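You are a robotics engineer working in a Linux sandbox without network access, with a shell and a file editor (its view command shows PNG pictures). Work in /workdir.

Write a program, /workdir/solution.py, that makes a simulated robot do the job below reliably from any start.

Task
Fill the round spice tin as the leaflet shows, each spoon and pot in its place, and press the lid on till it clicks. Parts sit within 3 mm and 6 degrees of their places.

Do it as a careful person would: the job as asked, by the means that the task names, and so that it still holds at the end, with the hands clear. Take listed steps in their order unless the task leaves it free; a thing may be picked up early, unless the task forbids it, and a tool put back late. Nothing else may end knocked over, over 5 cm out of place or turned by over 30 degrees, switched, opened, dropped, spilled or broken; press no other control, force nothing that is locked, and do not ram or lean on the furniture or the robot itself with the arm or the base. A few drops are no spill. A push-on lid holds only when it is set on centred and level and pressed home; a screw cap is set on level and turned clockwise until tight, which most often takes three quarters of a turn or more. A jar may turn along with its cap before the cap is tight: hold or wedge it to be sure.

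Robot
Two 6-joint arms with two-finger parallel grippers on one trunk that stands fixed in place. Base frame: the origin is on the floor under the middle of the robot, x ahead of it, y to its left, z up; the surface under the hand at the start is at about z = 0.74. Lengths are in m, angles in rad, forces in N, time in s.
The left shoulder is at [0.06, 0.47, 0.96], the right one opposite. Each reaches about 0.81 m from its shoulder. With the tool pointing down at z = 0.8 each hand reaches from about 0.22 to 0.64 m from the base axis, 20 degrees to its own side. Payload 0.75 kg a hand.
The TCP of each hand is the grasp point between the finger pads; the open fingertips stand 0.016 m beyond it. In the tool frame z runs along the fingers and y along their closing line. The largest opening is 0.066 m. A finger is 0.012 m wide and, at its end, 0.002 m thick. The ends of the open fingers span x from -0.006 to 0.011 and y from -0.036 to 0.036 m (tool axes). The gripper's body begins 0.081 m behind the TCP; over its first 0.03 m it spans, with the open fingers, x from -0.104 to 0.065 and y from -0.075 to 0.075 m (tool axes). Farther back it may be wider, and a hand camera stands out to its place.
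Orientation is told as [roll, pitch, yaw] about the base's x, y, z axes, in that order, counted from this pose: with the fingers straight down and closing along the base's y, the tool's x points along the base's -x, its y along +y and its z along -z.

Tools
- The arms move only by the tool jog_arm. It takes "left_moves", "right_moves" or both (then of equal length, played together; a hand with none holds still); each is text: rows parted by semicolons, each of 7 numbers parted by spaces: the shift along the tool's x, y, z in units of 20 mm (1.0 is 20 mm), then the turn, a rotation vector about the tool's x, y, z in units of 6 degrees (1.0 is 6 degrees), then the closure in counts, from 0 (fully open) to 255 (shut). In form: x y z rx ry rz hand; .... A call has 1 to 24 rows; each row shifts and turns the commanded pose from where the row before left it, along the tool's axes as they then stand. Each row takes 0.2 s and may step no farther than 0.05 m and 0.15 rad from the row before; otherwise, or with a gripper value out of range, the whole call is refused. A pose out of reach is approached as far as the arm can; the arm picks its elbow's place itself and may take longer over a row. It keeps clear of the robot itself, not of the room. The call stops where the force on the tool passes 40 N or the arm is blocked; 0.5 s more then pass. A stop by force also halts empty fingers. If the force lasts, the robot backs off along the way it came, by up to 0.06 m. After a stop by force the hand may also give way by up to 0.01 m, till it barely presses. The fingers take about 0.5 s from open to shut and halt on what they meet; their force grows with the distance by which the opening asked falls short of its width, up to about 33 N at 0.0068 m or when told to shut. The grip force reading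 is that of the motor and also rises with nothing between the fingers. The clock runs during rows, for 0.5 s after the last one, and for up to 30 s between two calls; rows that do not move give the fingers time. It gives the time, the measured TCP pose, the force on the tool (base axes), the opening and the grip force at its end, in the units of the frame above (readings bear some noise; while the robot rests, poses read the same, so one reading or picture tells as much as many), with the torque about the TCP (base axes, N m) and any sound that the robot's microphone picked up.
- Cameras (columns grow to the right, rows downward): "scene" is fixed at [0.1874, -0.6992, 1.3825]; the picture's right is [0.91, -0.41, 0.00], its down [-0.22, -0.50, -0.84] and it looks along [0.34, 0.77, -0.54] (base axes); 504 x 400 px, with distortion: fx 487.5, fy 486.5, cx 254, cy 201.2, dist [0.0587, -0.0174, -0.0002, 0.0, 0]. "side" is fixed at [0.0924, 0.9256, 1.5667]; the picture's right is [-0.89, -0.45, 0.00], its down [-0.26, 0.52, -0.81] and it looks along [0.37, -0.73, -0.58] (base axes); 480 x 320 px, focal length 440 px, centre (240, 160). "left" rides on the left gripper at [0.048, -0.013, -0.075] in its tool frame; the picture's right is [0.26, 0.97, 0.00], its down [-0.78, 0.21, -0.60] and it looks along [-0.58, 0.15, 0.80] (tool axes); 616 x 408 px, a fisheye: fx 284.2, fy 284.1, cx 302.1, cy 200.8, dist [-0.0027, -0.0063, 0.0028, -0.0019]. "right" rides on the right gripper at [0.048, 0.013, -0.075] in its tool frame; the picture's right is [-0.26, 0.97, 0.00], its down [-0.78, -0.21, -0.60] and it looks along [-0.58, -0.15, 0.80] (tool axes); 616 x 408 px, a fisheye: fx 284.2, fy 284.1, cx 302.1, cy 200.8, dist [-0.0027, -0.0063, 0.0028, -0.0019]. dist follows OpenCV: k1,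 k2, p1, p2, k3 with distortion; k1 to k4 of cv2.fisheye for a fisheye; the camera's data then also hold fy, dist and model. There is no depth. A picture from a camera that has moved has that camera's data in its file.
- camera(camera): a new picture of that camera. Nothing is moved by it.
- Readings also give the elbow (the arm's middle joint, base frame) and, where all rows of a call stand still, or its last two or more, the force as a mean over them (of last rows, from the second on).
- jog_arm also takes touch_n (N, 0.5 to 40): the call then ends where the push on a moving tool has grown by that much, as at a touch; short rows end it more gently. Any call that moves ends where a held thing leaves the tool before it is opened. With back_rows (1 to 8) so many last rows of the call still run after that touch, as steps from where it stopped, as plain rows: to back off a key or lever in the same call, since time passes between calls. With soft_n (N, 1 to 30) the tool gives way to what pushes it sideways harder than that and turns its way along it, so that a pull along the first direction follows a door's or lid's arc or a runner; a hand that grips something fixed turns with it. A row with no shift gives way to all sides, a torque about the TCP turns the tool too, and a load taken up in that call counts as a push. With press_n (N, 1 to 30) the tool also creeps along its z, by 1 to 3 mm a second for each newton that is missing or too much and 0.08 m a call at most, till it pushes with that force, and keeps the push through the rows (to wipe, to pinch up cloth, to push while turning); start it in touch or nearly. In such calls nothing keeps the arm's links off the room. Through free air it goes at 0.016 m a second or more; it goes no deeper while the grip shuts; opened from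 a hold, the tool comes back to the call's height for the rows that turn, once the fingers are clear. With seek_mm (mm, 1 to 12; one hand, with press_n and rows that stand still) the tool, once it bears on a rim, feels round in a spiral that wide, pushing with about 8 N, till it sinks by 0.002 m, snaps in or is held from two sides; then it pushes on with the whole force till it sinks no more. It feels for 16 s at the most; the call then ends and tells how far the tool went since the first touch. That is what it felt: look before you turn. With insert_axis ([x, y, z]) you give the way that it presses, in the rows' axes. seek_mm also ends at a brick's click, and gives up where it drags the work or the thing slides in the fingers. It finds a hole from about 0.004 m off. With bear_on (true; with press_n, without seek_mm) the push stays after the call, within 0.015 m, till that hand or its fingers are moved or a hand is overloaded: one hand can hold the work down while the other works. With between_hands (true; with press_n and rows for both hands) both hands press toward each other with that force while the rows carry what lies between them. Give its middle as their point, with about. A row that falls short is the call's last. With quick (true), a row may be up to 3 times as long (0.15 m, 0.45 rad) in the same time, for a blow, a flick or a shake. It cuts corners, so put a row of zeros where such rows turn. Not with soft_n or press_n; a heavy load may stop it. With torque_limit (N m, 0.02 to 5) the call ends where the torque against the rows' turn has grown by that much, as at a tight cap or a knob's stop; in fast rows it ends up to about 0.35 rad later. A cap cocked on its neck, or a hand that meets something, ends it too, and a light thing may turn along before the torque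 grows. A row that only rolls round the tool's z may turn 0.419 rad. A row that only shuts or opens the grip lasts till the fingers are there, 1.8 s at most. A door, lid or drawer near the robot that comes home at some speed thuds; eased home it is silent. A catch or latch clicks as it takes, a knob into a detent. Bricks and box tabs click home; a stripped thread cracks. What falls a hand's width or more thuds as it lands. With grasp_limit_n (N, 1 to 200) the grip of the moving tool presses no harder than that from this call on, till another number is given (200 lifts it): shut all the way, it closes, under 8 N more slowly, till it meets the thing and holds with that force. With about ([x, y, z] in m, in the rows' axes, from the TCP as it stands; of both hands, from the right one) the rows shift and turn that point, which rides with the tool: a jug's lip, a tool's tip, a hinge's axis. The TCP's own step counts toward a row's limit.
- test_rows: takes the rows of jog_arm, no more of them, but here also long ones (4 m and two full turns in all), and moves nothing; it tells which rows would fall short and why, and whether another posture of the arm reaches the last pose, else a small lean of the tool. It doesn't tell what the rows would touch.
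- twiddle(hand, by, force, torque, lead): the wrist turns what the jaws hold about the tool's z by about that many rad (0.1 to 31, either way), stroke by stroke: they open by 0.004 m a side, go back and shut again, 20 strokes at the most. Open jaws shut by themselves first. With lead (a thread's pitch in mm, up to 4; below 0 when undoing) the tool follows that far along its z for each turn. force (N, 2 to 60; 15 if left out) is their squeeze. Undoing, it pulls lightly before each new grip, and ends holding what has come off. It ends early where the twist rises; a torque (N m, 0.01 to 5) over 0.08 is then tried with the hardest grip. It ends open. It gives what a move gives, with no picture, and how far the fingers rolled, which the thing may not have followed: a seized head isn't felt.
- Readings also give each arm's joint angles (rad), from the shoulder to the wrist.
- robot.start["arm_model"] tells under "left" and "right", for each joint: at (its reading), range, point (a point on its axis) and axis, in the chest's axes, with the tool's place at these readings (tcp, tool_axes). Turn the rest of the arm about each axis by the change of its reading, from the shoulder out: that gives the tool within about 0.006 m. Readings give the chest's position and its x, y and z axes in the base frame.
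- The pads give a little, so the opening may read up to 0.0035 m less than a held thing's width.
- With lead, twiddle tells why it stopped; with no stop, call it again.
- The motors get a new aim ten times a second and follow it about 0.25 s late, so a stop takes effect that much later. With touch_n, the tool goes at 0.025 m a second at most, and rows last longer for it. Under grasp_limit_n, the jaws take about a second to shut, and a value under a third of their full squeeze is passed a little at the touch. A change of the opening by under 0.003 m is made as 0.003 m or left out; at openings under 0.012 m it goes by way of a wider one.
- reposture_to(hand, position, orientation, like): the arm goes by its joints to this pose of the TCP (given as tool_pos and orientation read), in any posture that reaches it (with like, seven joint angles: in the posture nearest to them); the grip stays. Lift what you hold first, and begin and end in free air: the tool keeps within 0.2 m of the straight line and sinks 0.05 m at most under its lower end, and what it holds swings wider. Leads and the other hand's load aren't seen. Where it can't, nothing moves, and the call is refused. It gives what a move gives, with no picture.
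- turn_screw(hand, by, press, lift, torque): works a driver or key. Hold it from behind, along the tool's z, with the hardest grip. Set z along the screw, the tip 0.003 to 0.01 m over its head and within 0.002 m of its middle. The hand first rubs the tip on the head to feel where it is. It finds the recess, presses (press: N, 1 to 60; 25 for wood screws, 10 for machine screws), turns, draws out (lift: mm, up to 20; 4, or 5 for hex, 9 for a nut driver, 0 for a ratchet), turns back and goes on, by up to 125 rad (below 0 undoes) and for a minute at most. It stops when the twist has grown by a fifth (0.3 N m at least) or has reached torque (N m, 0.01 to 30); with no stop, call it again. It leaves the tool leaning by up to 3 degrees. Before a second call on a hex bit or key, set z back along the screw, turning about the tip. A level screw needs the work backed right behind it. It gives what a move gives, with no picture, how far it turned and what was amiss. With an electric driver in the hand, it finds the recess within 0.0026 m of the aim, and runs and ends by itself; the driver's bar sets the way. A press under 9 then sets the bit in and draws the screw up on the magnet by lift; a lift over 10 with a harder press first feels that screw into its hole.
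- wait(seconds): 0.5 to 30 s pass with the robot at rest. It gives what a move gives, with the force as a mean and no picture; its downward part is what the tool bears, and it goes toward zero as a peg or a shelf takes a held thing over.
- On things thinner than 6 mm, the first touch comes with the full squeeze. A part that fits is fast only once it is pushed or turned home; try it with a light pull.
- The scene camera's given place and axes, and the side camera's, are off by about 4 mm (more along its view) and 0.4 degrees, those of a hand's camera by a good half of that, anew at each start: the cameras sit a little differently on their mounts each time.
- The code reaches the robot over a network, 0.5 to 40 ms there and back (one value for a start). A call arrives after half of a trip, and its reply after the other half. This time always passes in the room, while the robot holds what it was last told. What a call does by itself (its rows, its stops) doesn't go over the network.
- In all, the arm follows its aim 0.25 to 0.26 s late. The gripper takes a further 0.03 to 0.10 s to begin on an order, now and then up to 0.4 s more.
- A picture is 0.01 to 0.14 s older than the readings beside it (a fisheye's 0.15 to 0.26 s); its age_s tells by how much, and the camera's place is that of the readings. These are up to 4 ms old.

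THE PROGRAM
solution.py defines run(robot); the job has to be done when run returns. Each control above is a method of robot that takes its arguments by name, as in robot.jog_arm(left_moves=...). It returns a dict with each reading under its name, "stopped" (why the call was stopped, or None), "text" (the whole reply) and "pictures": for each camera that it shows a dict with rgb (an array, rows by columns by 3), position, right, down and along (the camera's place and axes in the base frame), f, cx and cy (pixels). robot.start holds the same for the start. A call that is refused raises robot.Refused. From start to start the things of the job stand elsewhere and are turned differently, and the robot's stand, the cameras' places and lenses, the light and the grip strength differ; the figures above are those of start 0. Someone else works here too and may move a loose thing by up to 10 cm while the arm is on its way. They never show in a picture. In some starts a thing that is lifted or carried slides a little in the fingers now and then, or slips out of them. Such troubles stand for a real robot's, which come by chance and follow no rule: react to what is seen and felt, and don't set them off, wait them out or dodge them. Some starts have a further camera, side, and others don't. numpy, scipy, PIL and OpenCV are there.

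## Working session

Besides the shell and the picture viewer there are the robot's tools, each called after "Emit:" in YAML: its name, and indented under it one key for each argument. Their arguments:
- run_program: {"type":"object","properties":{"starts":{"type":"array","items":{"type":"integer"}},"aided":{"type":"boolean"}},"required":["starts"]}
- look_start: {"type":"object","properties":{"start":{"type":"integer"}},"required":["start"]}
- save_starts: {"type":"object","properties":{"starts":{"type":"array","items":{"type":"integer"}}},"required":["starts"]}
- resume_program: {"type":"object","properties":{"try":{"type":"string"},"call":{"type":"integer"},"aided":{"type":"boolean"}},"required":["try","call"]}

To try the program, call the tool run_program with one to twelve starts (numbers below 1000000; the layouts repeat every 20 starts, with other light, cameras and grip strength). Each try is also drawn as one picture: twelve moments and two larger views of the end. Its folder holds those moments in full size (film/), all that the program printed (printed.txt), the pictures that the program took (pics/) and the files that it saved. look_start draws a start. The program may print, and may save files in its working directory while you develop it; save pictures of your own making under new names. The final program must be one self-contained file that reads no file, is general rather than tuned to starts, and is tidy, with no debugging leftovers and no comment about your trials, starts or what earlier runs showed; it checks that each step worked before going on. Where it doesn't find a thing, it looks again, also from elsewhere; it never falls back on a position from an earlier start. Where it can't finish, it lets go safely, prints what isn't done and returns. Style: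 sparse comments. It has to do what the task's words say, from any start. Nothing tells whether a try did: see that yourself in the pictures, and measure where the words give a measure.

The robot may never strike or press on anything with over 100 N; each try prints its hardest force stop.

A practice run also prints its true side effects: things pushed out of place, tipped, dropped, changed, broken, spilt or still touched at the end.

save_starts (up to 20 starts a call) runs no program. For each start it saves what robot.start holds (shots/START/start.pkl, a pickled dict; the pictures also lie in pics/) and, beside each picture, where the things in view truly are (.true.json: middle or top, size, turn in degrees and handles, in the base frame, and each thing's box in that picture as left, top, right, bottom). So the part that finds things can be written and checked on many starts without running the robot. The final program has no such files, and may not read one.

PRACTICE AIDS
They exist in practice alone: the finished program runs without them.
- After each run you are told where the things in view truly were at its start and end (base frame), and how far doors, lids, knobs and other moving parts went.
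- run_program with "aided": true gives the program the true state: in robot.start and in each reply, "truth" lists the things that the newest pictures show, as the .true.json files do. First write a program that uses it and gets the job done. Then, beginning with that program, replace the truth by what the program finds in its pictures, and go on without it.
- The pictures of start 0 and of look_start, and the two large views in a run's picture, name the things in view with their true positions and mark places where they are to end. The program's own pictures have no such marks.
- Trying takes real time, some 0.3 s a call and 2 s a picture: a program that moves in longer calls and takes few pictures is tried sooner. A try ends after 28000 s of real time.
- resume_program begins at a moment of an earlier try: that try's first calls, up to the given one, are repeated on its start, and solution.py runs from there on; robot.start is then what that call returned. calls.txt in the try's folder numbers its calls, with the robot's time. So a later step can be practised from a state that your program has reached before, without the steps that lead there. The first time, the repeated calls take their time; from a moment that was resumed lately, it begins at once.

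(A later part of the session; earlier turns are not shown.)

```bash
cd /workdir && cat src/e_things.py
```

```text
# ---------------------------------------------------------------- pots, spoons and lid

# How far a fit may shift and turn: a standing thing, a seated one, and a held one (along the fingers' lean, their closing line and up).
STANDING = np.array([0.006, 0.006, 0.0012, 0.02, 0.02, 0.5])
SEATED = np.array([0.001, 0.001, 0.001, 0.06, 0.06, 0.3])
HELD = np.array([0.002, 0.001, 0.003, 0.05, 0.12, 0.08])
STEP, GAPE = 0.0012, 0.01
TILTS, LEANS, AZIMUTHS = rad(np.arange(0, 64, 4)), rad(np.arange(-48, 60, 8)), rad(np.arange(0, 360, 10))


def stands(pose):
    return lean_of(pose) < rad(10)


def around(pose):
    return [pose] + [shifted(pose, d) for d in 0.003 * heading(rad(np.arange(0, 360, 60)))]


class Thing:
    """Its frame lies under its middle, z up; place is that frame's goal in the tin.

    solids are cylinders (x, y, radius, top), the first of them opaque. entry is the height over its goal at which it
    begins to go in, drop the one at which it is let go. likeness maps, over a plane, how much each spot looks like the thing's place.
    """

    round = True
    pad = tip = np.array([0.004, 0, 0.005])
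    best_tilt = 0

    def __init__(self, name, place):
        self.name, self.place = name, place
        self.pose, self.seated, self.tries = None, False, 0

    @property
    def grip_point(self):
        return self.grip_height * UP

    @property
    def screen(self):
        _, _, radius, top = self.solids[0]
        return apply(self.pose, top / 2 * UP) - top / 2 * UP, radius + 0.001, top

    def starts(self, view, pose, seated):
        return [pose]

    def likeliest(self, view, pose):
        """The pose shifted to the spot nearby that looks most like the thing's."""
        score = self.likeness(view, frame(pose[:3, 3]), 12 * STEP)[0]
        return frame(grid(frame(pose[:3, 3]), 12 * STEP, STEP).reshape(-1, 3)[score.argmax()], pose[:3, :3])

    def doubles(self, pose):
        """Other poses that look much the same."""
        return []

    def spin(self, azimuth):
        """How far fingers that close from this azimuth turn the thing."""
        return 0

    def grip_cost(self, azimuth, tilt):
        return 0.6 * (tilt - self.best_tilt) ** 2

    def grip(self, azimuth, tilt):
        """The hand's pose in the thing's frame."""
        return hand_pose(self.grip_point, azimuth, tilt) @ frame(-self.pad)

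    def gripped(self, tool, opening):
        """The thing's pose once the fingers have closed on it."""
        return self.pose

    def turn_cost(self, turn):
        return 0 if self.round or abs(wrap(turn)) < 0.01 else 1 + 0.5 * abs(wrap(turn))

    def best(self, fits, ease=0.0):
        best = max(fits, key=lambda f: f.merit * min(f.count / self.least_count, 1))
        note('fit', name=self.name, T=best.pose, share=best.share, count=best.count, n=len(fits), v=best.views[0], w=best.views[-1], guess=best.guess)
        return best if best.share > self.least_share * (1 - ease) and best.count > self.least_count * (1 if best.share < 0.6 else 0.6) else None

    def fit(self, views, pose, seated=False):
        """The thing at rest near this pose, or None."""
        spread, pivot = (STANDING, self.grip_point) if self.round else (SEATED if seated else SEATED * [6, 6, 1, 1, 1, 1.6], np.zeros(3))
        starts = self.starts(views[0], pose, seated) if stands(pose) else around(pose)
        return self.best([Fit(views, self.outline(T), T, spread, self.reaches, pivot) for T in starts])

    def fit_held(self, views, pose, free):
        """The thing in the fingers of the first view, or None; it may have slid and swung."""
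        axes, at = rot(azimuth_of(views[0].tool) * UP), frame(self.grip_point)
        starts = [nudged(pose @ at, np.r_[slide * UP + shift * axes[:, 0], swing * axes[:, 1]]) @ inv(at)
                  for swing in rad([0, 8, -8]) for slide in (0, -0.004, 0.004, -0.009, -0.014) for shift in (0, -0.003, 0.003)]
        return self.best([Fit(views, self.outline(T), T, HELD, self.reaches, self.grip_point, axes) for T in starts], 0.25)

    @staticmethod
    def assign(things, spots, views):
        """A pose or None for each of these things of one kind; the first gets the one that stands farthest to a side."""
        found, thing = [], things[0]
        for _, T in spots[:len(things) + 3]:
            fits = (thing.fit([view], T) for view in nearest(views, apply(T, thing.grip_point))[:3])
            fits = sorted(filter(None, fits), key=lambda f: -f.merit)
            if fits and max(f.share for f in fits) > 0.5:
                found.append((sum(f.merit for f in fits), upright(np.r_[fits[0].pose[:2, 3], T[2, 3]], yaw_of(fits[0].pose))))
        poses = [pose for _, pose in sorted(found, key=lambda item: -item[0])[:len(things)]]
        return sorted(poses, key=lambda T: -abs(T[1, 3])) + [None] * len(things)

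    def resting(self, R, spot):
        """The pose, turned like this, in which it touches the table with its middle over the spot."""
        lowest = min(R[2] @ [x, y, z] - radius * np.sin(lean_of(R)) for x, y, radius, top in self.solids for z in (0, top))
        return frame(np.r_[(spot - R @ self.middle)[:2], TABLE - lowest], R)

    def haunts(self, views):
        """Where the views agree on the thing's colour."""
        points, total, weight = box(np.arange(0.2, 0.72, 0.004), np.arange(-0.34, 0.34, 0.004), TABLE + self.levels), -1.5, 0.5
        points = points.reshape(170, -1, 3)
        for view in views:
            seen = view.sees(points) & (unit(view.eye - points)[..., 2] > 0.6)
            hue = cv2.GaussianBlur(self.hue(view), (0, 0), 140 * self.width)
            total, weight = total + seen * np.log(view.sample(view.project(points), hue) + 0.03), weight + seen
        score, points = np.exp(total / weight).reshape(170, 130, -1), points.reshape(170, 130, -1, 3)
        return [points[s][score[s].argmax()] for s in peaks(score.max(-1) - 0.35 * score.max(), 5, 6)]

    def evidence(self, views, pose):
        """How well edges and colours bear out the thing near this pose, and where."""
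        pose = Fit(views, self.outline(pose), pose, [0.004] * 3 + [0.15] * 3, (5, 3, 2), self.middle).pose
        fits = [Fit([view], self.outline(pose), pose, [0.001] * 3 + [0.02] * 3, (3, 2), self.middle) for view in views]
        edges = sum(fit.merit * fit.seen for fit in fits) / (30 + sum(fit.seen for fit in fits))
        return edges + self.colouring(views, [fit.pose for fit in fits]), pose

    def colouring(self, views, poses):
        """Reward for the thing's colour where it belongs, less a charge for that colour where it does not."""
        own, other = [], [0.5]
        for view, T in zip(views, poses):
            hue = self.hue(view)
            for values, points in zip((own, other), self.marks(apply(inv(T), view.eye))):
                if len(points):
                    values.extend(view.sample(view.project(apply(T, points)), hue)[view.sees(apply(T, points))])
        return 0.4 * sum(own) / (len(own) + 2) - 0.3 * sum(other) / (len(other) + 1)

    def search(self, views, tin):
        """The thing's pose however it has fallen, or None. Its present pose, if any, is favoured."""
        turns = [rot(a * UP) @ rot([lean, 0, 0]) for lean in self.leans
                 for a in np.linspace(0, 2 * np.pi, 1 + int(self.bearings * abs(np.sin(lean))), endpoint=False)]
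        steps, place = 0.003 * np.arange(-5, 6), tin @ self.place
        near = nearest(views, apply(place, self.middle))[:4]
        found = [self.evidence(near, T) for T in self.starts(near[0], place, True)]
        if self.pose is not None:
            found.append((self.evidence(nearest(views, apply(self.pose, self.middle))[:4], self.pose)[0] + 0.1, self.pose))
        for spot in self.haunts(views):
            near = nearest(views, spot)[:4]
            poses = [shifted(self.resting(R, spot), floor * UP) for R in turns for floor in self.floors]
            here = [self.evidence(near, T) for T in sweep(near, self.outline, poses, spot, box(steps, steps, [-0.003, 0, 0.003]))]
            found += here + [self.evidence(near, T) for T in self.doubles(max(here, key=lambda item: item[0])[1])]
        merit, pose = max(found, key=lambda item: item[0] + 0.03 * item[1][2, 2])
        note('search', name=self.name, found=found, T=pose, merit=merit, v=nearest(views, apply(pose, self.middle))[0])
        if merit < self.least_evidence:
            return self.pose
        flat = self.laid_flat(pose)
        on_table = pose[:3, 2] @ flat[:3, 2] > 0.985 and abs(apply(pose - flat, self.middle)[2]) < 0.005
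        return flat if on_table and norm((pose - tin)[:2, 3]) > TIN_RADIUS else pose

    def laid_flat(self, pose):
        """The nearest pose in which it stands or lies on the bare table."""
        side, lean = np.copysign(rad(90), pose[2, 1]), round(lean_of(pose) / rad(90))
        R = rot((np.arctan2(pose[1, 2], pose[0, 2]) + side) * UP) @ rot([lean * side, 0, 0])
        return self.resting(R, apply(pose, self.middle))

    def sits(self, tin):
        miss = gap(tin @ self.place @ frame(self.grip_point / 2), self.pose @ frame(self.grip_point / 2))
        note('sits', name=self.name, miss=miss)
        return norm(miss[:2]) < 0.003 and abs(miss[2]) < 0.005 and norm(miss[3:5]) < rad(3.5) and (self.round or abs(miss[5]) < rad(4))


class Pot(Thing):
    solids = [(0, 0, 0.0253, 0.054)]
    width, thickness, release, grip_height, entry, drop = 0.0506, 0.0506, 0.057, 0.046, RING_HEIGHT - FLOOR, 0.001
    reaches, least_share, least_count, least_likeness = (7, 4, 3, 2), 0.45, 30, 0.9
    middle, leans, bearings, least_evidence = 0.027 * UP, rad(np.arange(0, 181, 12)), 30, 0.45
    levels, floors = np.arange(0.026, 0.12, 0.012), [0.002, 0.012, 0.056]

    def __init__(self, name, ring, tint):
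        super().__init__(name + " pot", frame(RINGS[ring] + FLOOR * UP))
        self.ring, self.tint = ring, np.array(tint)

    @staticmethod
    def tint_of(rgb, white):
        """Logarithms of red over green, blue over green and green."""
        return np.log((rgb + 10) / (white + 10)) @ [[1, 0, 0], [-1, -1, 1], [0, 1, 0]]

    @staticmethod
    def tint_at(view, pose):
        points = apply(pose, np.vstack([circle(0.054 * UP, r, 16)[0] for r in (0.004, 0.008, 0.012, 0.016)]))
        return Pot.tint_of(np.median(view.sample(view.project(points))[view.sees(points)], 0), view.white)

    def unlike(self, tint):
        return norm((tint - self.tint) / [0.08 + 0.1 * abs(self.tint[0]), 0.07 + 0.3 * abs(self.tint[1]), 0.25], axis=-1)

    def hue(self, view):
        if self.name not in view.hues:
            view.hues[self.name] = np.exp(-0.4 * self.unlike(self.tint_of(view.soft, view.white)) ** 2).astype(np.float32)
        return view.hues[self.name]

    def marks(self, eye):
        """Points that show the spice, and points of the steel cap."""
        steep = unit(eye - self.middle)[2]
        side = CAP_RADIUS * heading(np.arctan2(eye[1], eye[0]) + np.linspace(-0.7, 0.7, 7))
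        spice = [p + z * UP for p in side for z in (0.008, 0.02, 0.04) if abs(steep) < 0.8]
        cap = [p + 0.05 * UP for p in side if abs(steep) < 0.8]
        spice += [p for p in circle((steep > 0) * CAP_HEIGHT * UP, 0.012, 12)[0] if abs(steep) > 0.4]
        return spice, cap + [p for p in circle(CAP_HEIGHT * UP, 0.0237, 16)[0] if steep > 0.4]

    @staticmethod
    def assign(things, spots, views):
        costs = np.full((len(things), len(spots) + len(things)), 4.0)
        for j, (score, T) in enumerate(spots):
            top = T[:3, 3] + 0.054 * UP
            tints = [Pot.tint_at(view, T) for view in views
                     if unit(view.eye - top)[2] > 0.6 and view.sees(circle(top, 0.02, 12)[0]).mean() > 0.5]
            costs[:, j] = [pot.unlike(np.median(tints, 0)) + 4 * max(1.3 - score, 0) if tints else 9 for pot in things]
        note('costs', costs=costs, spots=spots)
        return [spots[j][1] if j < len(spots) else None for j in linear_sum_assignment(costs)[1]]

    def outline(self, pose):
        def edges(eye):
            top = [circle(CAP_HEIGHT * UP, radius, 40) for radius in (WINDOW_RADIUS, CAP_RADIUS)]
            parts = (top if eye[2] > CAP_HEIGHT else [arc(eye, CAP_RADIUS, CAP_HEIGHT, True, 40)]) + [arc(eye, CAP_RADIUS, 0.0461, True)]
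            if stands(pose):
                parts += [flanks(eye, CAP_RADIUS, np.linspace(0.016, 0.052, 7))]
            else:
                parts += [flanks(eye, CAP_RADIUS, np.linspace(0.004, 0.052, 12)), arc(eye, 0.0248, 0.001, eye[2] > 0, 40)]
            return [(*part, any_edge) for part in parts]
        return edges

    def doubles(self, pose):
        return [pose @ frame(self.middle + d * UP, rot([flip, 0, 0])) @ frame(-self.middle) for flip in (0, np.pi) for d in (-0.008, 0, 0.008)]

    def loose_grips(self):
        """Hand poses that take it by its sides or its ends however it lies, each with the point and the width gripped."""
        axis = self.pose[:3, 2]
        for azimuth, tilt in itertools.product(AZIMUTHS, LEANS):
            R = hand_pose(np.zeros(3), azimuth, tilt)[:3, :3]
            along = R[:, 1] @ axis
            if abs(along) < 0.3:
                line, point, width = unit(R[:, 1] - along * axis), self.middle - 0.019 * np.clip(1.4 * R[:, 2] @ axis, -1, 1) * UP, self.width
            elif abs(along) > 0.93:
                line, point, width = np.sign(along) * axis, self.middle - 0.014 * R[:, 2] @ self.pose[:3, :3], MAX_OPENING - GAPE
            else:
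                continue
            yield frame(apply(self.pose, point), rot(np.cross(R[:, 1], line)) @ R) @ frame(-self.tip), point, width

    def likeness(self, view, T, half):
        rgb, seen = view.plan(T @ frame(CAP_HEIGHT * UP), half + 24 * STEP, STEP)
        score = roundness(rgb, seen, WINDOW_RADIUS / STEP, 0.8) + roundness(rgb, seen, CAP_RADIUS / STEP, 0.8)
        return score[24:-24, 24:-24], cv2.blur(seen.astype(np.float32), (43, 43))[24:-24, 24:-24] > 0.75

    def starts(self, view, pose, seated):
        return [pose] + around(self.likeliest(view, pose))


class Spoon(Thing):
    """Its bowl is wide along x and opens toward -y."""

    round = False
    solids = [(0, 0, 0.005, 0.062), (-0.006, -0.0008, 0.004, 0.059), (0.006, -0.0008, 0.004, 0.059)]
    tip, best_tilt = FINGERTIP - [0, 0, 0.002], rad(28)
    width, thickness, release, grip_height, entry, drop = 0.02, 0.009, 0.027, 0.051, SOCKET_HEIGHT - FLOOR, 0.002
    reaches, least_share, least_count, least_likeness = (14, 8, 4, 2, 2), 0.37, 15, 0.15
    middle, leans, bearings, least_evidence = 0.051 * UP, rad(np.r_[66:115:12, -114:-65:12]), 60, 0.45
    levels, floors = np.arange(0.004, 0.04, 0.006), [0.001, 0.01]

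    def __init__(self, socket):
        super().__init__("spoon", frame(SOCKETS[socket] + FLOOR * UP))

    @property
    def pad(self):
        return np.array([0.0033, 0, 0.001]) if stands(self.pose) else self.tip

    def loose_grips(self):
        """Hand poses that take its bowl by the edges however it lies, each with the point and the width gripped."""
        for azimuth, tilt in itertools.product(AZIMUTHS, LEANS):
            T = hand_pose(apply(self.pose, self.grip_point), azimuth, tilt) @ frame(-self.tip)
            if abs(T[:3, 1] @ self.pose[:3, 0]) > 0.72:
                yield T, self.grip_point, self.width

    def starts(self, view, pose, seated):
        spots = [pose] if seated else [pose, self.likeliest(view, pose)]
        return [T @ upright(np.zeros(3), turn) for T in spots for turn in rad(np.arange(0, 360, 45))]

    @staticmethod
    def by_edges(azimuth):
        return abs(np.cos(azimuth)) < np.cos(rad(55))

    def spin(self, azimuth):
        return 0 if self.by_edges(azimuth) else wrap(2 * azimuth) / 2

    def grip_cost(self, azimuth, tilt):
        return super().grip_cost(azimuth, tilt) + self.by_edges(azimuth) * (1.5 + 4 * np.cos(azimuth) ** 2)

    def grip(self, azimuth, tilt):
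        roll = 0 if self.by_edges(azimuth) else np.sign(np.cos(azimuth)) * TOE_IN
        return hand_pose(self.grip_point, azimuth, tilt) @ frame(R=rot([roll, 0, 0])) @ frame(-self.pad)

    def gripped(self, tool, opening):
        """The bowl's rim comes to lie flat on a finger, unless the fingers have caught it by its edges."""
        if opening > self.thickness + 0.003:
            return self.pose
        face = tool[:3, :3] @ [0, np.sign(self.pose[:3, 1] @ tool[:3, 1]) * np.cos(TOE_IN), -np.sin(TOE_IN)]
        stem = unit(self.pose[:3, 2] - face * (self.pose[:3, 2] @ face))
        return frame(apply(self.pose, self.grip_point), np.c_[np.cross(face, stem), face, stem]) @ frame(-self.grip_point)

    @staticmethod
    def stem(eye, low, high):
        z = np.arange(max(low, 0.002), high, 0.002)
        parts = [flanks(eye, np.interp(z, [0.027, 0.039], [0.0033, 0.00225]), z)] + [arc(eye, 0.003, 0, True, 16)] * int(low <= 0)
        return [np.vstack(part) for part in zip(*parts)]

    def outline(self, pose):
        centre, axes = np.array([0, -0.0033, 0.051]), np.array([0.00965, 0.0077, 0.00965])

        def edges(eye):
            points, along = self.stem(eye, TABLE + REST_HEIGHT - pose[2, 3] if lean_of(pose) < 0.5 else 0, 0.039)
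            e, d = (eye - centre) / axes, unit((points - eye) / axes)
            clear = norm(e - (d @ e)[:, None] * d, axis=1) > 1.1
            return [(*shell(eye, centre, axes), leaves_brass), (points[clear], along[clear], leaves_brass)]
        return edges

    def fit_held(self, views, pose, free):
        """By the stem alone, since the fingers hide the bowl; its end counts only while it hangs free."""
        axes, at = rot(azimuth_of(views[0].tool) * UP), frame(self.grip_point)
        low, spread = (0, HELD) if free else (0.016, HELD * [1, 1, 0.1, 1, 1, 1])
        starts = [nudged(pose @ at, np.r_[slide * UP, swing * axes[:, 1]]) @ inv(at)
                  for swing in rad([0, 8, -8, 16, -16]) for slide in ([0, -0.005] if free else [0])]
        return self.best([Fit(views, lambda eye: [(*self.stem(eye, low, 0.037), leaves_brass)], T, spread, self.reaches, self.grip_point, axes)
                          for T in starts])

    def likeness(self, view, T, half):
        rgb, seen = view.plan(T @ frame(self.grip_point), half, STEP)
        return cv2.GaussianBlur(small_brass(rgb, 21), (0, 0), 2.5), cv2.erode(seen.astype(np.uint8), disc(21)) > 0

    def hue(self, view):
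        if self.name not in view.hues:
            view.hues[self.name] = np.minimum(small_brass(view.soft, 31) / 0.25, 1)
        return view.hues[self.name]

    def marks(self, eye):
        """Points on the spoon, and points beside it."""
        z = np.arange(0.004, 0.06, 0.004)
        return z[:, None] * UP, flanks(eye, np.where(z < 0.038, 0.007, 0.014), z)[0]


class Lid(Thing):
    solids = [(0, 0, 0.014, 0.064), (0, 0, 0.1035, 0.039)]
    width, thickness, release, grip_height, entry, drop = 0.0276, 0.0276, 0.045, 0.056, 0.012, 0.002
    reaches, least_share, least_count, least_likeness = (12, 7, 4, 2, 2), 0.3, 30, 0.4
    middle, leans, bearings, least_evidence = 0.03 * UP, rad(np.arange(0, 30, 3)), 110, 0.25
    floors = [0.002, 0.013, 0.024, 0.035]

    def __init__(self):
        super().__init__("lid", frame(0.0345 * UP))

    def outline(self, pose):
        return self.edges

    @staticmethod
    def edges(eye):
        return [(*circle(0.039 * UP, 0.1027, 120), any_edge), (*circle(0.0045 * UP, 0.1035, 120), dark_line),
                (*flanks(eye, 0.0138, np.linspace(0.052, 0.061, 5)), any_edge),
                (*arc(eye, 0.0109, 0.039, True, 24), any_edge), (*arc(eye, 0.0134, 0.064, False, 24), any_edge)]

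    def likeness(self, view, T, half):
        plans = [view.plan(T @ frame(z * UP), half, STEP) for z in (0.0045, 0.039)]
        score = sum(roundness(rgb, seen, 0.103 / STEP, 1.5) for rgb, seen in plans)
        return score, cv2.blur(plans[0][1].astype(np.float32), (171, 171)) > 0.55

    def haunts(self, views):
        for view in views:
            view.screens = []
        return [T[:3, 3] + 0.05 * UP for _, T in spots_of(self, views, 8) if abs(T[1, 3]) < 0.3][:4]

    def colouring(self, views, poses):
        return 0


def leaflet():
    """The parts in the leaflet's order."""
    return [Spoon(1), Spoon(0), Pot("salt", 0, (0.02, 0, 0.47)),
            Pot("cardamom", 3, (-0.21, -0.5, 0.03)), Pot("turmeric", 2, (0.27, -0.85, 0.15)), Pot("chilli", 1, (0.84, -0.12, -0.55)),
            Pot("coriander", 6, (0.14, -0.29, 0.17)), Pot("pepper", 5, (0.03, -0.04, -0.62)), Pot("cumin", 4, (0.26, -0.26, -0.44)), Lid()]


def spots_of(thing, views, count):
    """Where the views agree on a thing like this, standing on the table: (likeness, pose), best first."""
    area, half = frame([0.54, 0, TABLE + 0.008 * isinstance(thing, Spoon)]), 330 * STEP
    points, total, weight = grid(area, half, STEP), 0, 0
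    for view in views:
        score, seen = thing.likeness(view, area, half)
        steep = seen & (norm(points[..., :2] - view.eye[:2], axis=-1) < 1.3 * (view.eye[2] - TABLE - 0.05))
        total = total + steep * cv2.dilate(score, np.ones((5, 5), np.uint8))
        weight = weight + steep
    score = cv2.GaussianBlur((total / (weight + 0.5)).astype(np.float32), (0, 0), 1.5)
    return [(score[s], frame(points[s])) for s in peaks(score - thing.least_likeness, 15, count)]
```

```bash
cd /workdir && cat src/f_plan.py src/y_run.py src/z_dev.py src/dev_head.py ex8.py ex10.py
```

```text
# ---------------------------------------------------------------- choosing a grip

# The hand takes the thing across this width at pose start, with the tool's point pad at the thing's point, and lets go at pose end.
Plan = collections.namedtuple("Plan", "merit arm start end pad point width")


@functools.lru_cache
def hand_points(opening):
    """The outside of fingers, rail, camera and body in the tool's frame."""
    fingers = [box(np.linspace(-0.0004 - 0.36 * d, 0.0097 + 0.16 * d, 3), side * (opening / 2 + np.array([0, 0.002 + 0.5 * d])), [0.0153 - d])
               for d in (0, 0.005, 0.01, 0.015, 0.02, 0.028, 0.036, 0.046, 0.058, 0.07) for side in (1, -1)]
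    across = np.linspace(-1, 1, 5)
    return np.vstack(fingers + [box([-0.022, 0.022], np.linspace(-0.075, 0.075, 9), [-0.07, -0.105]),
                                box([0.04, 0.065], 0.03 * across, [-0.072, -0.086, -0.1]),
                                box([-0.104, -0.08, -0.055], 0.045 * across, [-0.093, -0.125]),
                                box([-0.045, 0.045], 0.04 * across, [-0.12, -0.15, -0.18, -0.21])])


class Scene:
    """What the hand has to keep clear of. Beyond the ground that the job's things stand on, anything may stand.

    shunned are hand poses that have not worked out.
    """

    def __init__(self, tin, things, rest, ground, shunned=()):
        self.tin, self.shunned = tin, shunned
        self.solids = [(inv(tin), -1, TIN_RADIUS, TIN_HEIGHT + 0.003), (inv(tin), -1, TIN_RADIUS, FLOOR)]
        self.solids += [(inv(tin @ frame(ring)), RING_RADIUS - 0.001, RING_RADIUS + 0.001, RING_HEIGHT) for ring in RINGS]
        self.solids += [(inv(tin @ frame(socket)), -1, 0.008, SOCKET_HEIGHT) for socket in SOCKETS]
        self.solids += [(frame(-spot), -1, 0.015, REST_HEIGHT) for spot in rest]
        self.solids += [(inv(thing.pose @ frame([x, y, 0])), -1, radius, top)
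                        for thing in things if thing.pose is not None for x, y, radius, top in thing.solids]
        self.backs = np.array([solid[0] for solid in self.solids])
        self.sizes = np.array([solid[1:] for solid in self.solids]).T[..., None]
        hull = cv2.convexHull(np.array(ground, np.float32)[:, :2].copy())[:, 0]
        self.normals = unit((np.roll(hull, -1, 0) - hull) @ [[0, -1], [1, 0]])
        self.bounds = (self.normals * hull).sum(1)

    def clearance(self, points, inside):
        """The tin is hollow only to a hand that works inside; its wall is thickened outward so that no finger straddles it."""
        p, (inner, outer, top) = self.backs[:, :3, :3] @ points.T + self.backs[:, :3, 3:], self.sizes.copy()
        if inside:
            inner[0], outer[0] = TIN_RADIUS - 0.002, TIN_RADIUS + 0.008
        r = np.hypot(p[:, 0], p[:, 1])
        return min(points[:, 2].min() - TABLE, np.max([r - outer, inner - r, p[:, 2] - top, -p[:, 2]], 0).min())

    def room(self, spot):
        """The radius of the free circle about a spot of the table."""
        beyond = (self.normals @ spot[:2] - self.bounds).max()
        return min([0.02 - beyond] + [norm(apply(inv(back), top / 2 * UP)[:2] - spot[:2]) - outer for back, _, outer, top in self.solids])

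    def trespass(self, points):
        outside = (points[:, :2] @ self.normals.T - self.bounds).max(1)
        return np.minimum(outside, TABLE + 0.16 - points[:, 2]).clip(0).max()

    def merit(self, arm, T, hand):
        slack = min(arm.slack(T), arm.slack(shifted(T, 0.035 * UP))) if abs(T[2, 1]) < 0.2 else 0
        if slack < 0.012:
            return -np.inf
        points = apply(T, hand)
        clearance = self.clearance(points, norm((T - self.tin)[:2, 3]) < TIN_RADIUS)
        if clearance < -0.002:
            return -np.inf
        aside = abs(wrap(azimuth_of(T) - arm.bearing(T[:3, 3])))
        return (-np.exp(-clearance / 0.004) * 3 - np.exp(-slack / 0.04) * 3.5 - self.trespass(points) / 0.03
                - 0.05 * aside - 3 * max(aside - rad(110), 0) - 4 * sum(np.exp(-norm(gap(T, U) / ([0.03] * 3 + [0.5] * 3)) ** 2) for U in self.shunned))


def azimuth_of(T):
    return np.arctan2(-T[0, 1], T[1, 1])


def tilt_of(T):
    return np.arctan2(T[:3, 2] @ heading(azimuth_of(T)), -T[2, 2])


def carry_path(arm, start, end, height):
    """From over the start to over the end, in an arc about the shoulder."""
    ends = []
    for T in (arm.raised(start, height), arm.raised(end, height)):
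        bearing = arm.bearing(T[:3, 3])
        ends.append([bearing, norm(T[:2, 3] - arm.shoulder[:2]), T[2, 3], wrap(azimuth_of(T) - bearing), tilt_of(T)])
    return [arm.raised(hand_pose(np.r_[arm.shoulder[:2], z] + reach * heading(bearing), bearing + aside, tilt), z)
            for bearing, reach, z, aside, tilt in np.linspace(*ends, 9)]


def passable(arm, path):
    return min(arm.slack(T) for T in path) > 0 and np.abs(np.diff([arm.joints_for(T) for T in path], axis=0)).max() < 0.7


def best_grip(arms, scene, thing, goal):
    """The arm and the grip that suit both the thing's place and the goal."""
    wide, narrow = hand_points(thing.width + GAPE), hand_points(thing.release)
    release, options = shifted(goal, thing.drop * UP), []
    for arm in arms:
        for tilt in TILTS:
            grips = [(azimuth, thing.grip(azimuth, tilt)) for azimuth in AZIMUTHS]
            here = [(scene.merit(arm, thing.pose @ grip, wide) - thing.grip_cost(a, tilt), a - thing.spin(a), thing.pose @ grip) for a, grip in grips]
            here = [option for option in here if option[0] > -np.inf]
            there = [(scene.merit(arm, release @ grip, narrow), b, release @ grip) for b, grip in grips if here]
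            options += [(first + second - thing.turn_cost(b - a), arm, start, end)
                        for first, a, start in here for second, b, end in there if second > -np.inf]
    for merit, arm, start, end in sorted(options, key=lambda option: -option[0])[:300]:
        if passable(arm, carry_path(arm, start, end, start[2, 3] + 0.08)):
            note('plan', name=thing.name, h=arm.name, merit=merit, start=start, end=end)
            return Plan(merit, arm, start, end, thing.pad, thing.grip_point, thing.width)
    return None


def free_spots(arms, scene):
    """Roomy spots of the table that both arms reach, with their merits."""
    spots = box(np.arange(0.27, 0.55, 0.01), np.arange(-0.2, 0.205, 0.01), [TABLE])
    rooms = np.array([scene.room(spot) for spot in spots])
    merits = 30 * rooms.clip(0, 0.075) - 9 * np.max([norm(spots[:, :2] - arm.shoulder[:2], axis=1) for arm in arms], 0)
    chosen = []
    for k in np.argsort(-merits):
        if rooms[k] > 0.038 and all(norm(spots[k] - spot) > 0.045 for _, spot in chosen):
            chosen.append((merits[k], spots[k]))
    return chosen[:8]


def best_relay(arms, scene, thing):
    """A way to stand a pot on a free spot, or else to lay the thing there with its top toward where a hand can come from."""
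    def merit(arm, T, width=thing.width):
        return scene.merit(arm, T, hand_points(width + GAPE)) - 0.6 * tilt_of(T) ** 2

    turns, options = np.array([hand_pose(np.zeros(3), azimuth, tilt) for azimuth in AZIMUTHS for tilt in LEANS]), []
    starts = [Plan(2 * merit(arm, T, width), arm, T, None, thing.tip, point, width) for arm in arms for T, point, width in thing.loose_grips()]
    for worth, spot in free_spots(arms, scene):
        ends = {arm: np.array([merit(arm, frame(spot + 0.6 * thing.width * UP) @ T @ frame(-thing.tip)) for T in turns]) for arm in arms}
        ease = np.max(list(ends.values()), 0).reshape(len(AZIMUTHS), -1)[:, np.searchsorted(LEANS, rad(-33))].clip(-15)
        for plan in (plan for plan in starts if plan.merit > -np.inf):
            turned = (turns @ inv(plan.start) @ thing.pose)[:, :3, :3]
            lean = np.arccos(turned[:, 2, 2].clip(-1, 1))
            way = np.round(np.arctan2(turned[:, 1, 2], turned[:, 0, 2]) / AZIMUTHS[1]).astype(int)
            cost = np.select([(lean < rad(30)) & thing.round, np.abs(lean - rad(90)) < rad(20)],
                             [10 * lean, 12 + 5 * np.abs(lean - rad(90)) - 2 * ease[way]], np.inf)
            totals = worth + plan.merit + ends[plan.arm] - cost
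            options += [(totals[k], plan, turned[k], spot) for k in np.argsort(-totals)[:6] if totals[k] > -np.inf]
    for total, plan, R, spot in sorted(options, key=lambda option: -option[0])[:1000]:
        laid = shifted(thing.resting(R, spot), 0.0015 * UP)
        end = laid @ inv(thing.pose) @ plan.start
        if (scene.room(laid[:3, 3]) > 0.008 and merit(plan.arm, end, plan.width) > -np.inf
                and passable(plan.arm, carry_path(plan.arm, plan.start, end, max(plan.start[2, 3], end[2, 3]) + 0.08))):
            note('plan', name='relay', h=plan.arm.name, merit=total, start=plan.start, end=end)
            return plan._replace(end=end)
    return None


def best_pinch(arms, scene, spoon, goal):
    """A grip with the fingertips on the top of a spoon's bowl, over the pots, that turns it like the goal."""
    point, hand = 0.056 * UP, hand_points(spoon.width + GAPE)
    grips = [goal @ hand_pose(point, flip, tilt) @ frame(-FINGERTIP) for flip in (0, np.pi) for tilt in TILTS[:10]]
    plan = max((Plan(scene.merit(arm, T, hand) - 6 * tilt_of(T), arm, T, T, FINGERTIP, point, spoon.width) for arm in arms for T in grips),
               key=lambda plan: plan.merit)
    note('plan', name='square', h=plan.arm.name, merit=plan.merit, start=plan.start, end=plan.start)
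    return plan if plan.merit > -np.inf else None


def best_turn(arm, scene, thing, held, goal):
    """The held thing's turn about its axis, from the goal's, that suits the hand best."""
    hand, options = hand_points(thing.release), []
    for turn in AZIMUTHS:
        T = goal @ upright(thing.drop * UP, turn) @ inv(held)
        options.append((scene.merit(arm, T, hand) - thing.turn_cost(turn), turn, T))
    for merit, turn, T in sorted(options, key=lambda option: -option[0]):
        if merit > -np.inf and passable(arm, carry_path(arm, arm.pose, T, T[2, 3] + 0.08)):
            note('msg', text='turn %.0f merit %.1f az %.0f' % (deg(turn), merit, deg(azimuth_of(T))))
            return turn
    raise Trouble("the %s's place is out of reach" % thing.name)


def hand_for(arm, held, goal, usual):
    """The hand's pose that has the held thing's foot at the goal, as upright as the reach allows."""
    turn = gap(usual, goal @ inv(held))[3:]
    for share in (1, 0.7, 0.4, 0):
        R = rot(share * turn) @ usual[:3, :3]
        T = frame(goal[:3, 3] - R @ held[:3, 3], R)
        if arm.slack(T) > min(0.05, arm.slack(usual) - 0.015):
            return T
    raise Trouble("the place is out of reach")


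def arm_points(arm, q):
    elbow, wrist, _ = arm.links(q)
    return np.vstack([apply(arm.pose_at(q), hand_points(arm.opening)), np.linspace(elbow, wrist, 8)])


def best_watch(arm, other, tin, point):
    """A pose that shows a point in the tin across the other hand's line of sight, or None."""
    busy, options = arm_points(other, other.q), []
    for way, aside, reach in itertools.product(AZIMUTHS, rad([0, -40, 40, -80, 80]), (0.17, 0.2, 0.23)):
        eye = point + reach * (1.2 * UP - heading(way))
        T = hand_pose(np.zeros(3), way + aside, np.arctan2(np.cos(aside), 1.2) - rad(10))
        T = shifted(T, eye - (T @ arm.mount)[:3, 3])
        across = abs(np.sin(way - azimuth_of(other.pose)))
        if (across > 0.5 and arm.slack(T) > 0.03 and norm(T[:2, 3]) > 0.27 and abs(wrap(way + aside - arm.bearing(eye))) < rad(115)
                and over_wall(apply(inv(tin), [point]), apply(inv(tin), eye))[0] and cdist(np.linspace(point, eye, 20), busy).min() > 0.018):
            options.append((across - 4 * reach - 0.1 * abs(aside), T))
    for _, T in sorted(options, key=lambda option: -option[0]):
        if all(cdist(arm_points(arm, q), busy).min() > 0.06 for q in np.linspace(arm.joints_for(T), arm.q, 6)):
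            return T
    return None


def run(robot):
    job = Job(robot)
    try:
        job.work()
    except (Trouble, robot.Refused) as trouble:
        print("Stopped:", trouble)
    finally:
        job.leave()
        job.report()


_fi=Fit.__init__
def _init(s,views,outline,pose,*a,**k): s.views,s.guess=views,pose; _fi(s,views,outline,pose,*a,**k)
Fit.__init__=_init
import pickle as _pickle, time as _time
LOG=[]
def _p(v): return dict(v.__dict__,_view=1,soft=None,hues=None,free=None) if type(v).__name__=="View" else [_p(u) for u in v] if type(v) is list else v
def note(tag,**kw):
    LOG.append(dict(tag=tag,**{k:_p(v) for k,v in kw.items()}))
    if tag=='say': print(kw['text'],end=' ')
class Spy:
    def __init__(s,r): s.r=r; s.start=r.start; s.Refused=r.Refused; s.n=0; s.t=0; note('start',r=dict(r.start))
    def __getattr__(s,k):
        f=getattr(s.r,k)
        def g(**kw):
            r=f(**kw); s.n+=1; s.t=r.get('time',s.t); note('call',name=k,kw=kw,r=dict(r),n=s.n); return r
        return g
def dump(): _pickle.dump(LOG,open('log.pkl','wb'))


_run=run
def run(robot):
    try: _run(Spy(robot))
    finally: dump()


_run=run; _put=Job.put; _print=print
def print(*a,**k): _print(*[str(x).replace('Trying again:','!').replace('the ','').replace(' has slipped out',' slip')[:70] for x in a],**dict(k,end=' '))
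def _drop(j):
    th,arm=j.load,j.working; i=j.things.index(th)
    if i not in PICK: return _put(j)
    PICK.remove(i); where=int(RNG.integers(0,9))
    end=j.tin@th.place@upright(np.zeros(3),best_turn(arm,j.scene(th),th,j.held,j.tin@th.place))@inv(j.held)
    arm.slide(.025,j.held[:3,3],.06)
    arm.swing(*carry_path(arm,arm.pose,end,CLEAR_HEIGHT+th.grip_height+.025*(th is j.lid))[:where+1])
    if th.round and th is not j.lid and where<6:
        T=nudged(arm.pose,np.r_[0,0,0,arm.pose[:3,1]*rad(RNG.uniform(25,45))*(1 if tilt_of(arm.pose)>.3 else -1)])
        if arm.slack(T)>0: arm.swing(T)
    arm.grip(arm.opening+.008,rows=6); arm.swing(arm.raised(arm.pose,arm.pose[2,3]+.06)); arm.grip(0,rows=4); note('msg',text='DROP %s %d'%(th.name,where)); j.check_grip()
Job.put=_drop
def run(robot):
    global RNG,PICK
    RNG=np.random.default_rng(int(1e6*abs(robot.start['left_tool_pos'][0]+robot.start['right_tool_pos'][2]*1.37)))
    PICK=[int(RNG.integers(0,2))]*(RNG.uniform()<SPOON)+list(RNG.choice(np.arange(2,9),POTS,replace=False))+[9]*(RNG.uniform()<LID)
    try: _run(Spy(robot))
    finally: dump()
SPOON,POTS,LID=0,3,1
```

```bash
cd /workdir && sed -n 1,290p src/g_job.py
```

```text
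# ---------------------------------------------------------------- the job

FREE_HEIGHT, CLEAR_HEIGHT, HOVER = TABLE + 0.21, TABLE + 0.085, 0.045
# Calibration views: azimuth from the shoulder's bearing, tilt, distance, bearing in the picture (degrees, m).
SIGHTS = [(0, 0, 0.21, 18), (0, 30, 0.2, 18), (45, 28, 0.22, 15), (75, 0, 0.24, 26), (0, -15, 0.22, 20), (0, 10, 0.33, 28),
          (-75, 0, 0.24, 26), (-45, 28, 0.22, 15), (0, 42, 0.22, 15), (-30, 8, 0.27, 33), (30, 8, 0.27, 33),
          (35, 50, 0.21, 8), (-35, 50, 0.21, 8)]
# Spots that a survey looks at, for the left hand and mirrored for the right.
SURVEY = [(0.34, 0.13), (0.36, -0.04), (0.52, -0.02), (0.5, 0.13), (0.67, 0.11)]


def parking(arm):
    side = np.sign(arm.shoulder[1])
    return hand_pose([0.33, 0.33 * side, TABLE + 0.3], -0.5 * side)


class Job:
    """load is the thing in the working hand, held its pose in that tool's frame, source the hand's pose where it was taken."""

    def __init__(self, robot):
        self.robot = robot
        self.left, self.right = self.arms = [Arm(robot, name) for name in ("left", "right")]
        self.things = leaflet()
        self.lid = self.things[-1]
        self.tin, self.rest, self.ground, self.shunned, self.surveys = None, [], [], [], 0
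        self.working = self.watching = None
        self.load = self.held = self.source = None

    # moving

    def travel(self, arm, T):
        way = [arm.raised(U, FREE_HEIGHT) for U in (arm.pose, T) if U[2, 3] < FREE_HEIGHT - 0.02]
        arm.swing(*way, T)

    def park(self, arm):
        self.travel(arm, parking(arm))
        self.working = None

    def go(self, arm, T):
        if self.working not in (None, arm):
            self.park(self.working)
        self.working = arm
        self.travel(arm, T)

    def watch(self, point):
        """Brings the idle hand's camera to bear on the point, if it can."""
        idle = self.left if self.working is self.right else self.right
        T = best_watch(idle, self.working, self.tin, point)
        if T is not None:
            self.watching = idle
            idle.swing(T)

    def end_watch(self):
        if self.watching:
            self.watching.swing(parking(self.watching))
            self.watching = None

    def wake(self):
        for arm in self.arms:
            arm.anchor(shifted(arm.read, 0.02 * UP))
            self.park(arm)

    def look_at(self, arm, point, distance=0.27, aside=0.0, least_tilt=0):
        """A view of the point from as steep as the arm can."""
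        for tilt in rad(np.arange(least_tilt, 45, 5)):
            T = arm.viewpoint(point, arm.bearing(point) + aside, tilt, distance)
            if arm.slack(T) > 0.03:
                self.go(arm, T)
                return arm.look()
        return None

    # seeing

    def search_tin(self):
        for x, y in ((0.42, -0.1), (0.35, -0.24), (0.42, 0.05), (0.58, -0.15)):
            point = np.array([x, y, TABLE])
            view = self.look_at(self.right, point, 0.33)
            fit = view and find_tin(view, point)
            if fit:
                return upright(np.r_[fit.pose[:2, 3], TABLE], yaw_of(fit.pose))
        raise Trouble("the tin was not found")

    def sights(self, arm, tin):
        """Views of the empty tin from all round, each with its fit."""
        middle, views = tin[:3, 3] + RING_HEIGHT * UP, []
        for azimuth, tilt, distance, bearing in SIGHTS:
            T = arm.viewpoint(middle, arm.bearing(middle) + rad(azimuth), rad(tilt), distance, rad(bearing))
            if arm.slack(T) > 0.02:
                arm.swing(T) if views else self.go(arm, T)
                views.append(arm.look())
        if len(views) < 4:
            raise Trouble("the tin is out of the %s hand's sight" % arm.name)
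        arm.mount, sights = fit_mount(views), []
        for view in views:
            view.mount = arm.mount
            fit = find_tin(view, middle, 0.16)
            note('cal', h=arm.name, v=view, T=fit and fit.pose, w=fit and fit.weight, share=fit and fit.share)
            if fit:
                fit.pose = turned_like(fit.pose, tin)
                sights.append((arm, view, fit))
        if len(sights) < 4:
            raise Trouble("the %s hand had too few views of the tin" % arm.name)
        arm.white = np.median([floor_colour(view, fit.pose) for _, view, fit in sights], 0)
        return sights

    def calibrate(self):
        """Learns each arm's reading errors from views of the empty tin, which must stand still meanwhile."""
        tin = self.search_tin()
        sights = self.sights(self.right, tin) + self.sights(self.left, tin)
        _, first_view, first = sights[0]
        self.go(self.right, first_view.tool)
        last = find_tin(self.right.look(), tin[:3, 3], 0.16)
        note('msg', text='tin again %s' % (last and (1e3 * (last.pose - first.pose)[:3, 3]).round(1)))
        if not last or norm((last.pose - first.pose)[:2, 3]) > 0.005:
            raise Trouble("the tin was moved")
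        tin, misses = fit_errors(self.arms, sights, tin)
        tints = np.nanmedian([socket_tints(view, fit.pose) for _, view, fit in sights], 0)
        self.tin = sixth_turn(tin, np.minimum(tints, np.roll(tints, -1)).argmax())
        self.ground += list(circle(self.tin[:3, 3], TIN_RADIUS, 16)[0])
        note('calib', tin=self.tin, misses=misses, tints=tints, errors=[a.errors for a in self.arms])

    def survey(self):
        """Finds everything that is not yet in its place, each time from a little elsewhere."""
        views, offset = [], 0.025 * (self.surveys > 0) * heading(2.4 * self.surveys) + (TABLE + 0.04) * UP
        self.surveys += 1
        for arm in sorted(self.arms, key=lambda arm: arm is not self.working):
            views += [self.look_at(arm, offset + [x, y * np.sign(arm.shoulder[1]), 0]) for x, y in SURVEY]
        views = [view for view in views if view]
        note('survey', views=views)
        self.locate(views)

    def locate(self, views):
        """First as things standing on the table; what had gone missing is also sought in any other pose."""
        loose = [thing for thing in self.things if not self.placed(thing)]
        missing = [thing for thing in loose if thing.pose is None and thing.round]
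        for kind in (Spoon, Pot, Lid):
            things = [thing for thing in loose if isinstance(thing, kind)]
            if things:
                apart = TIN_RADIUS + 0.8 * max(solid[2] for solid in kind.solids)
                spots = [(score, T) for score, T in spots_of(things[0], views, 21) if norm((T - self.tin)[:2, 3]) > apart]
                for thing, pose in zip(things, kind.assign(things, spots, views)):
                    thing.pose, thing.seated = pose, False
        feet = [spoon.pose[:3, 3] * [1, 1, 0] + TABLE * UP for spoon in loose if not spoon.round and spoon.pose is not None]
        if len(feet) == 2 and norm(feet[0] - feet[1]) < 0.08:
            self.rest = np.mean(feet, 0) + np.linspace(-0.04, 0.04, 5)[:, None] * unit(feet[0] - feet[1])
        for thing in loose:
            if self.surveys > 1 and (thing.pose is None or thing in missing):
                thing.pose = thing.search([self.screened(view, thing) for view in views], self.tin)
            if thing.pose is not None:
                self.ground += list(circle(apply(thing.pose, thing.middle), thing.solids[0][2] + 0.005, 16)[0])
        note('found', poses={t.name + str(i): t.pose for i, t in enumerate(self.things)})

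    @property
    def filled(self):
        return [pot.ring for pot in self.things if isinstance(pot, Pot) and pot.seated]

    def filled_outline(self, eye):
        """The edges of the tin and of the pots in it."""
        edges = tin_outline(eye, self.filled) + socket_outline(eye)
        for pot in self.things:
            if pot.seated and isinstance(pot, Pot):
                T = inv(self.tin) @ pot.pose
                edges += [(apply(T, points), along @ T[:3, :3].T, response) for points, along, response in pot.outline(T)(eye)[:2]]
        return edges

    def screened(self, view, but=None):
        """The view, told what stands in the way."""
        if self.load:
            self.load.pose = self.working.pose @ self.held
        view.screens = [thing.screen for thing in self.things if thing.pose is not None and thing is not but]
        return view

    def fit_tin(self, view):
        """Two fits: of all that is seen of the tin and its pots, and from there of the tin's own edges."""
        whole = Fit([self.screened(view)], self.filled_outline, self.tin, [0.003, 0.003, 0.002, 0.01, 0.01, 0.02], (8, 5, 3, 2, 2))
        own = Fit([view], lambda eye: tin_outline(eye, self.filled), whole.pose, [0.0003] * 3 + [0.002] * 3, (2,))
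        note('tin', v=view, T=own.pose, share=own.share, count=own.count, whole=whole.count, ws=whole.share)
        return whole, own

    def see_tin(self, view):
        """The tin as this view has it."""
        whole, own = self.fit_tin(view)
        if whole.seen < 30:
            return self.tin
        if whole.share < 0.3 and (own.share < 0.4 or own.count < 10):
            raise Trouble("the tin is not where it was")
        self.note_tin(own.pose)
        return own.pose

    def note_tin(self, T):
        """The tin stands here, and what is in it has gone along."""
        T = upright(np.r_[T[:2, 3], TABLE], yaw_of(T))
        for thing in self.things:
            if thing.pose is not None and thing is not self.load and norm((thing.pose - self.tin)[:2, 3]) < TIN_RADIUS:
                thing.pose = T @ inv(self.tin) @ thing.pose
        self.tin = T

    def refind_tin(self, arm):
        last = self.tin
        for offset in (0, *0.07 * heading(rad([0, 120, 240]))):
            view, fits = self.look_at(arm, last[:3, 3] + offset, 0.3), []
            for T in [last] + tin_spots(view, last[:3, 3], 0.26, yaw_of(last), self.filled) if view else []:
                self.note_tin(T)
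                fits.append(self.fit_tin(view))
            fits = [(whole.count, own.pose) for whole, own in fits if max(whole.share, own.share) > 0.42 and whole.count > 100]
            if fits:
                self.note_tin(max(fits, key=lambda fit: fit[0])[1])
                self.ground += list(circle(self.tin[:3, 3], TIN_RADIUS, 16)[0])
                return
        self.note_tin(last)
        raise Trouble("the tin was not found")

    def sight_of_tin(self, arm, T):
        """T steepened and drawn back until the camera has half of the tin in view."""
        ahead = heading(azimuth_of(T))
        steep = hand_pose(T[:3, 3], azimuth_of(T), min(tilt_of(T), rad(38)))
        to_tin = self.tin[:3, 3] + RING_HEIGHT * UP - (steep @ arm.mount)[:3, 3]
        back = max(-to_tin[2] * np.tan(tilt_of(steep)) - to_tin @ ahead, 0)
        return max((shifted(steep, -d * ahead) for d in back + np.array([0, -0.02, 0.02, -0.04, 0.04, 0.07])),
                   key=lambda U: min(arm.slack(U), 0.03))

    def aligned(self, views, thing):
        """The tin's pose in the first view. The other views are made to agree with it, and all are screened for the thing."""
        tins = [self.see_tin(view) for view in views]
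        for view, tin in zip(views, tins):
            self.screened(view, thing).tool = tins[0] @ inv(tin) @ view.tool
        return tins[0]

    def see_loose(self, views, thing):
        """Updates the pose of a thing that is to be picked up."""
        fit = thing.fit([self.screened(view, thing) for view in views], thing.pose)
        if not fit:
            thing.pose = None
            raise Trouble("the %s is not where it was" % thing.name)
        thing.pose = fit.pose

    def see_seated(self, views, thing):
        """Updates the pose of a thing in its place, and whether it sits well. Returns whether it was seen."""
        tin = self.aligned(views, thing)
        fit = thing.fit(views, upright((tin @ thing.place)[:3, 3], yaw_of(thing.pose)), seated=True)
        if fit:
            thing.pose = fit.pose
        thing.seated = bool(fit) and thing.sits(tin)
        return bool(fit)

    def see_held(self, free=True):
        """Updates how the load lies in the hand. Returns the tin's pose."""
        views = [arm.look() for arm in (self.working, self.watching) if arm]
        self.check_grip()
        tin = self.aligned(views, self.load)
        fit = self.load.fit_held(views, views[0].tool @ self.held, free)
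        if fit:
            self.held = inv(views[0].tool) @ fit.pose
        elif free:
            name = self.load.name
            if self.load.round:
                self.set_down(self.source)
            raise Trouble("the %s was not seen in the hand" % name)
        return tin

    def inspect(self, things):
        """Sees from three sides whether these things sit in their places."""
        point = np.mean([apply(self.tin @ thing.place, thing.grip_point) for thing in things], 0)
        arm = min(self.arms, key=lambda arm: norm(point - arm.shoulder))
        views = [self.look_at(arm, point, 0.165 + 0.005 * len(things), aside, 10) for aside in rad([-60, 60, 0])]
        views = [view for view in reversed(views) if view]
        if not views:
            raise Trouble("the tin is out of reach")
        for thing in things:
            if not self.see_seated(views, thing):
                thing.pose = None
                raise Trouble("the %s is not in its place" % thing.name)

    # handling

    def placed(self, thing):
        return thing.pose is not None and thing is not self.load and norm((self.tin @ thing.place - thing.pose)[:3, 3]) < 0.008

    def scene(self, *but):
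        return Scene(self.tin, [thing for thing in self.things if thing not in but], self.rest, self.ground, self.shunned)

    def holds(self):
        """Whether the load is still in the hand; if not, its place is unknown."""
        if self.load and self.working.opening < self.load.thickness - 0.007:
            self.load.pose, self.load = None, None
        return self.load is not None

    def check_grip(self):
```

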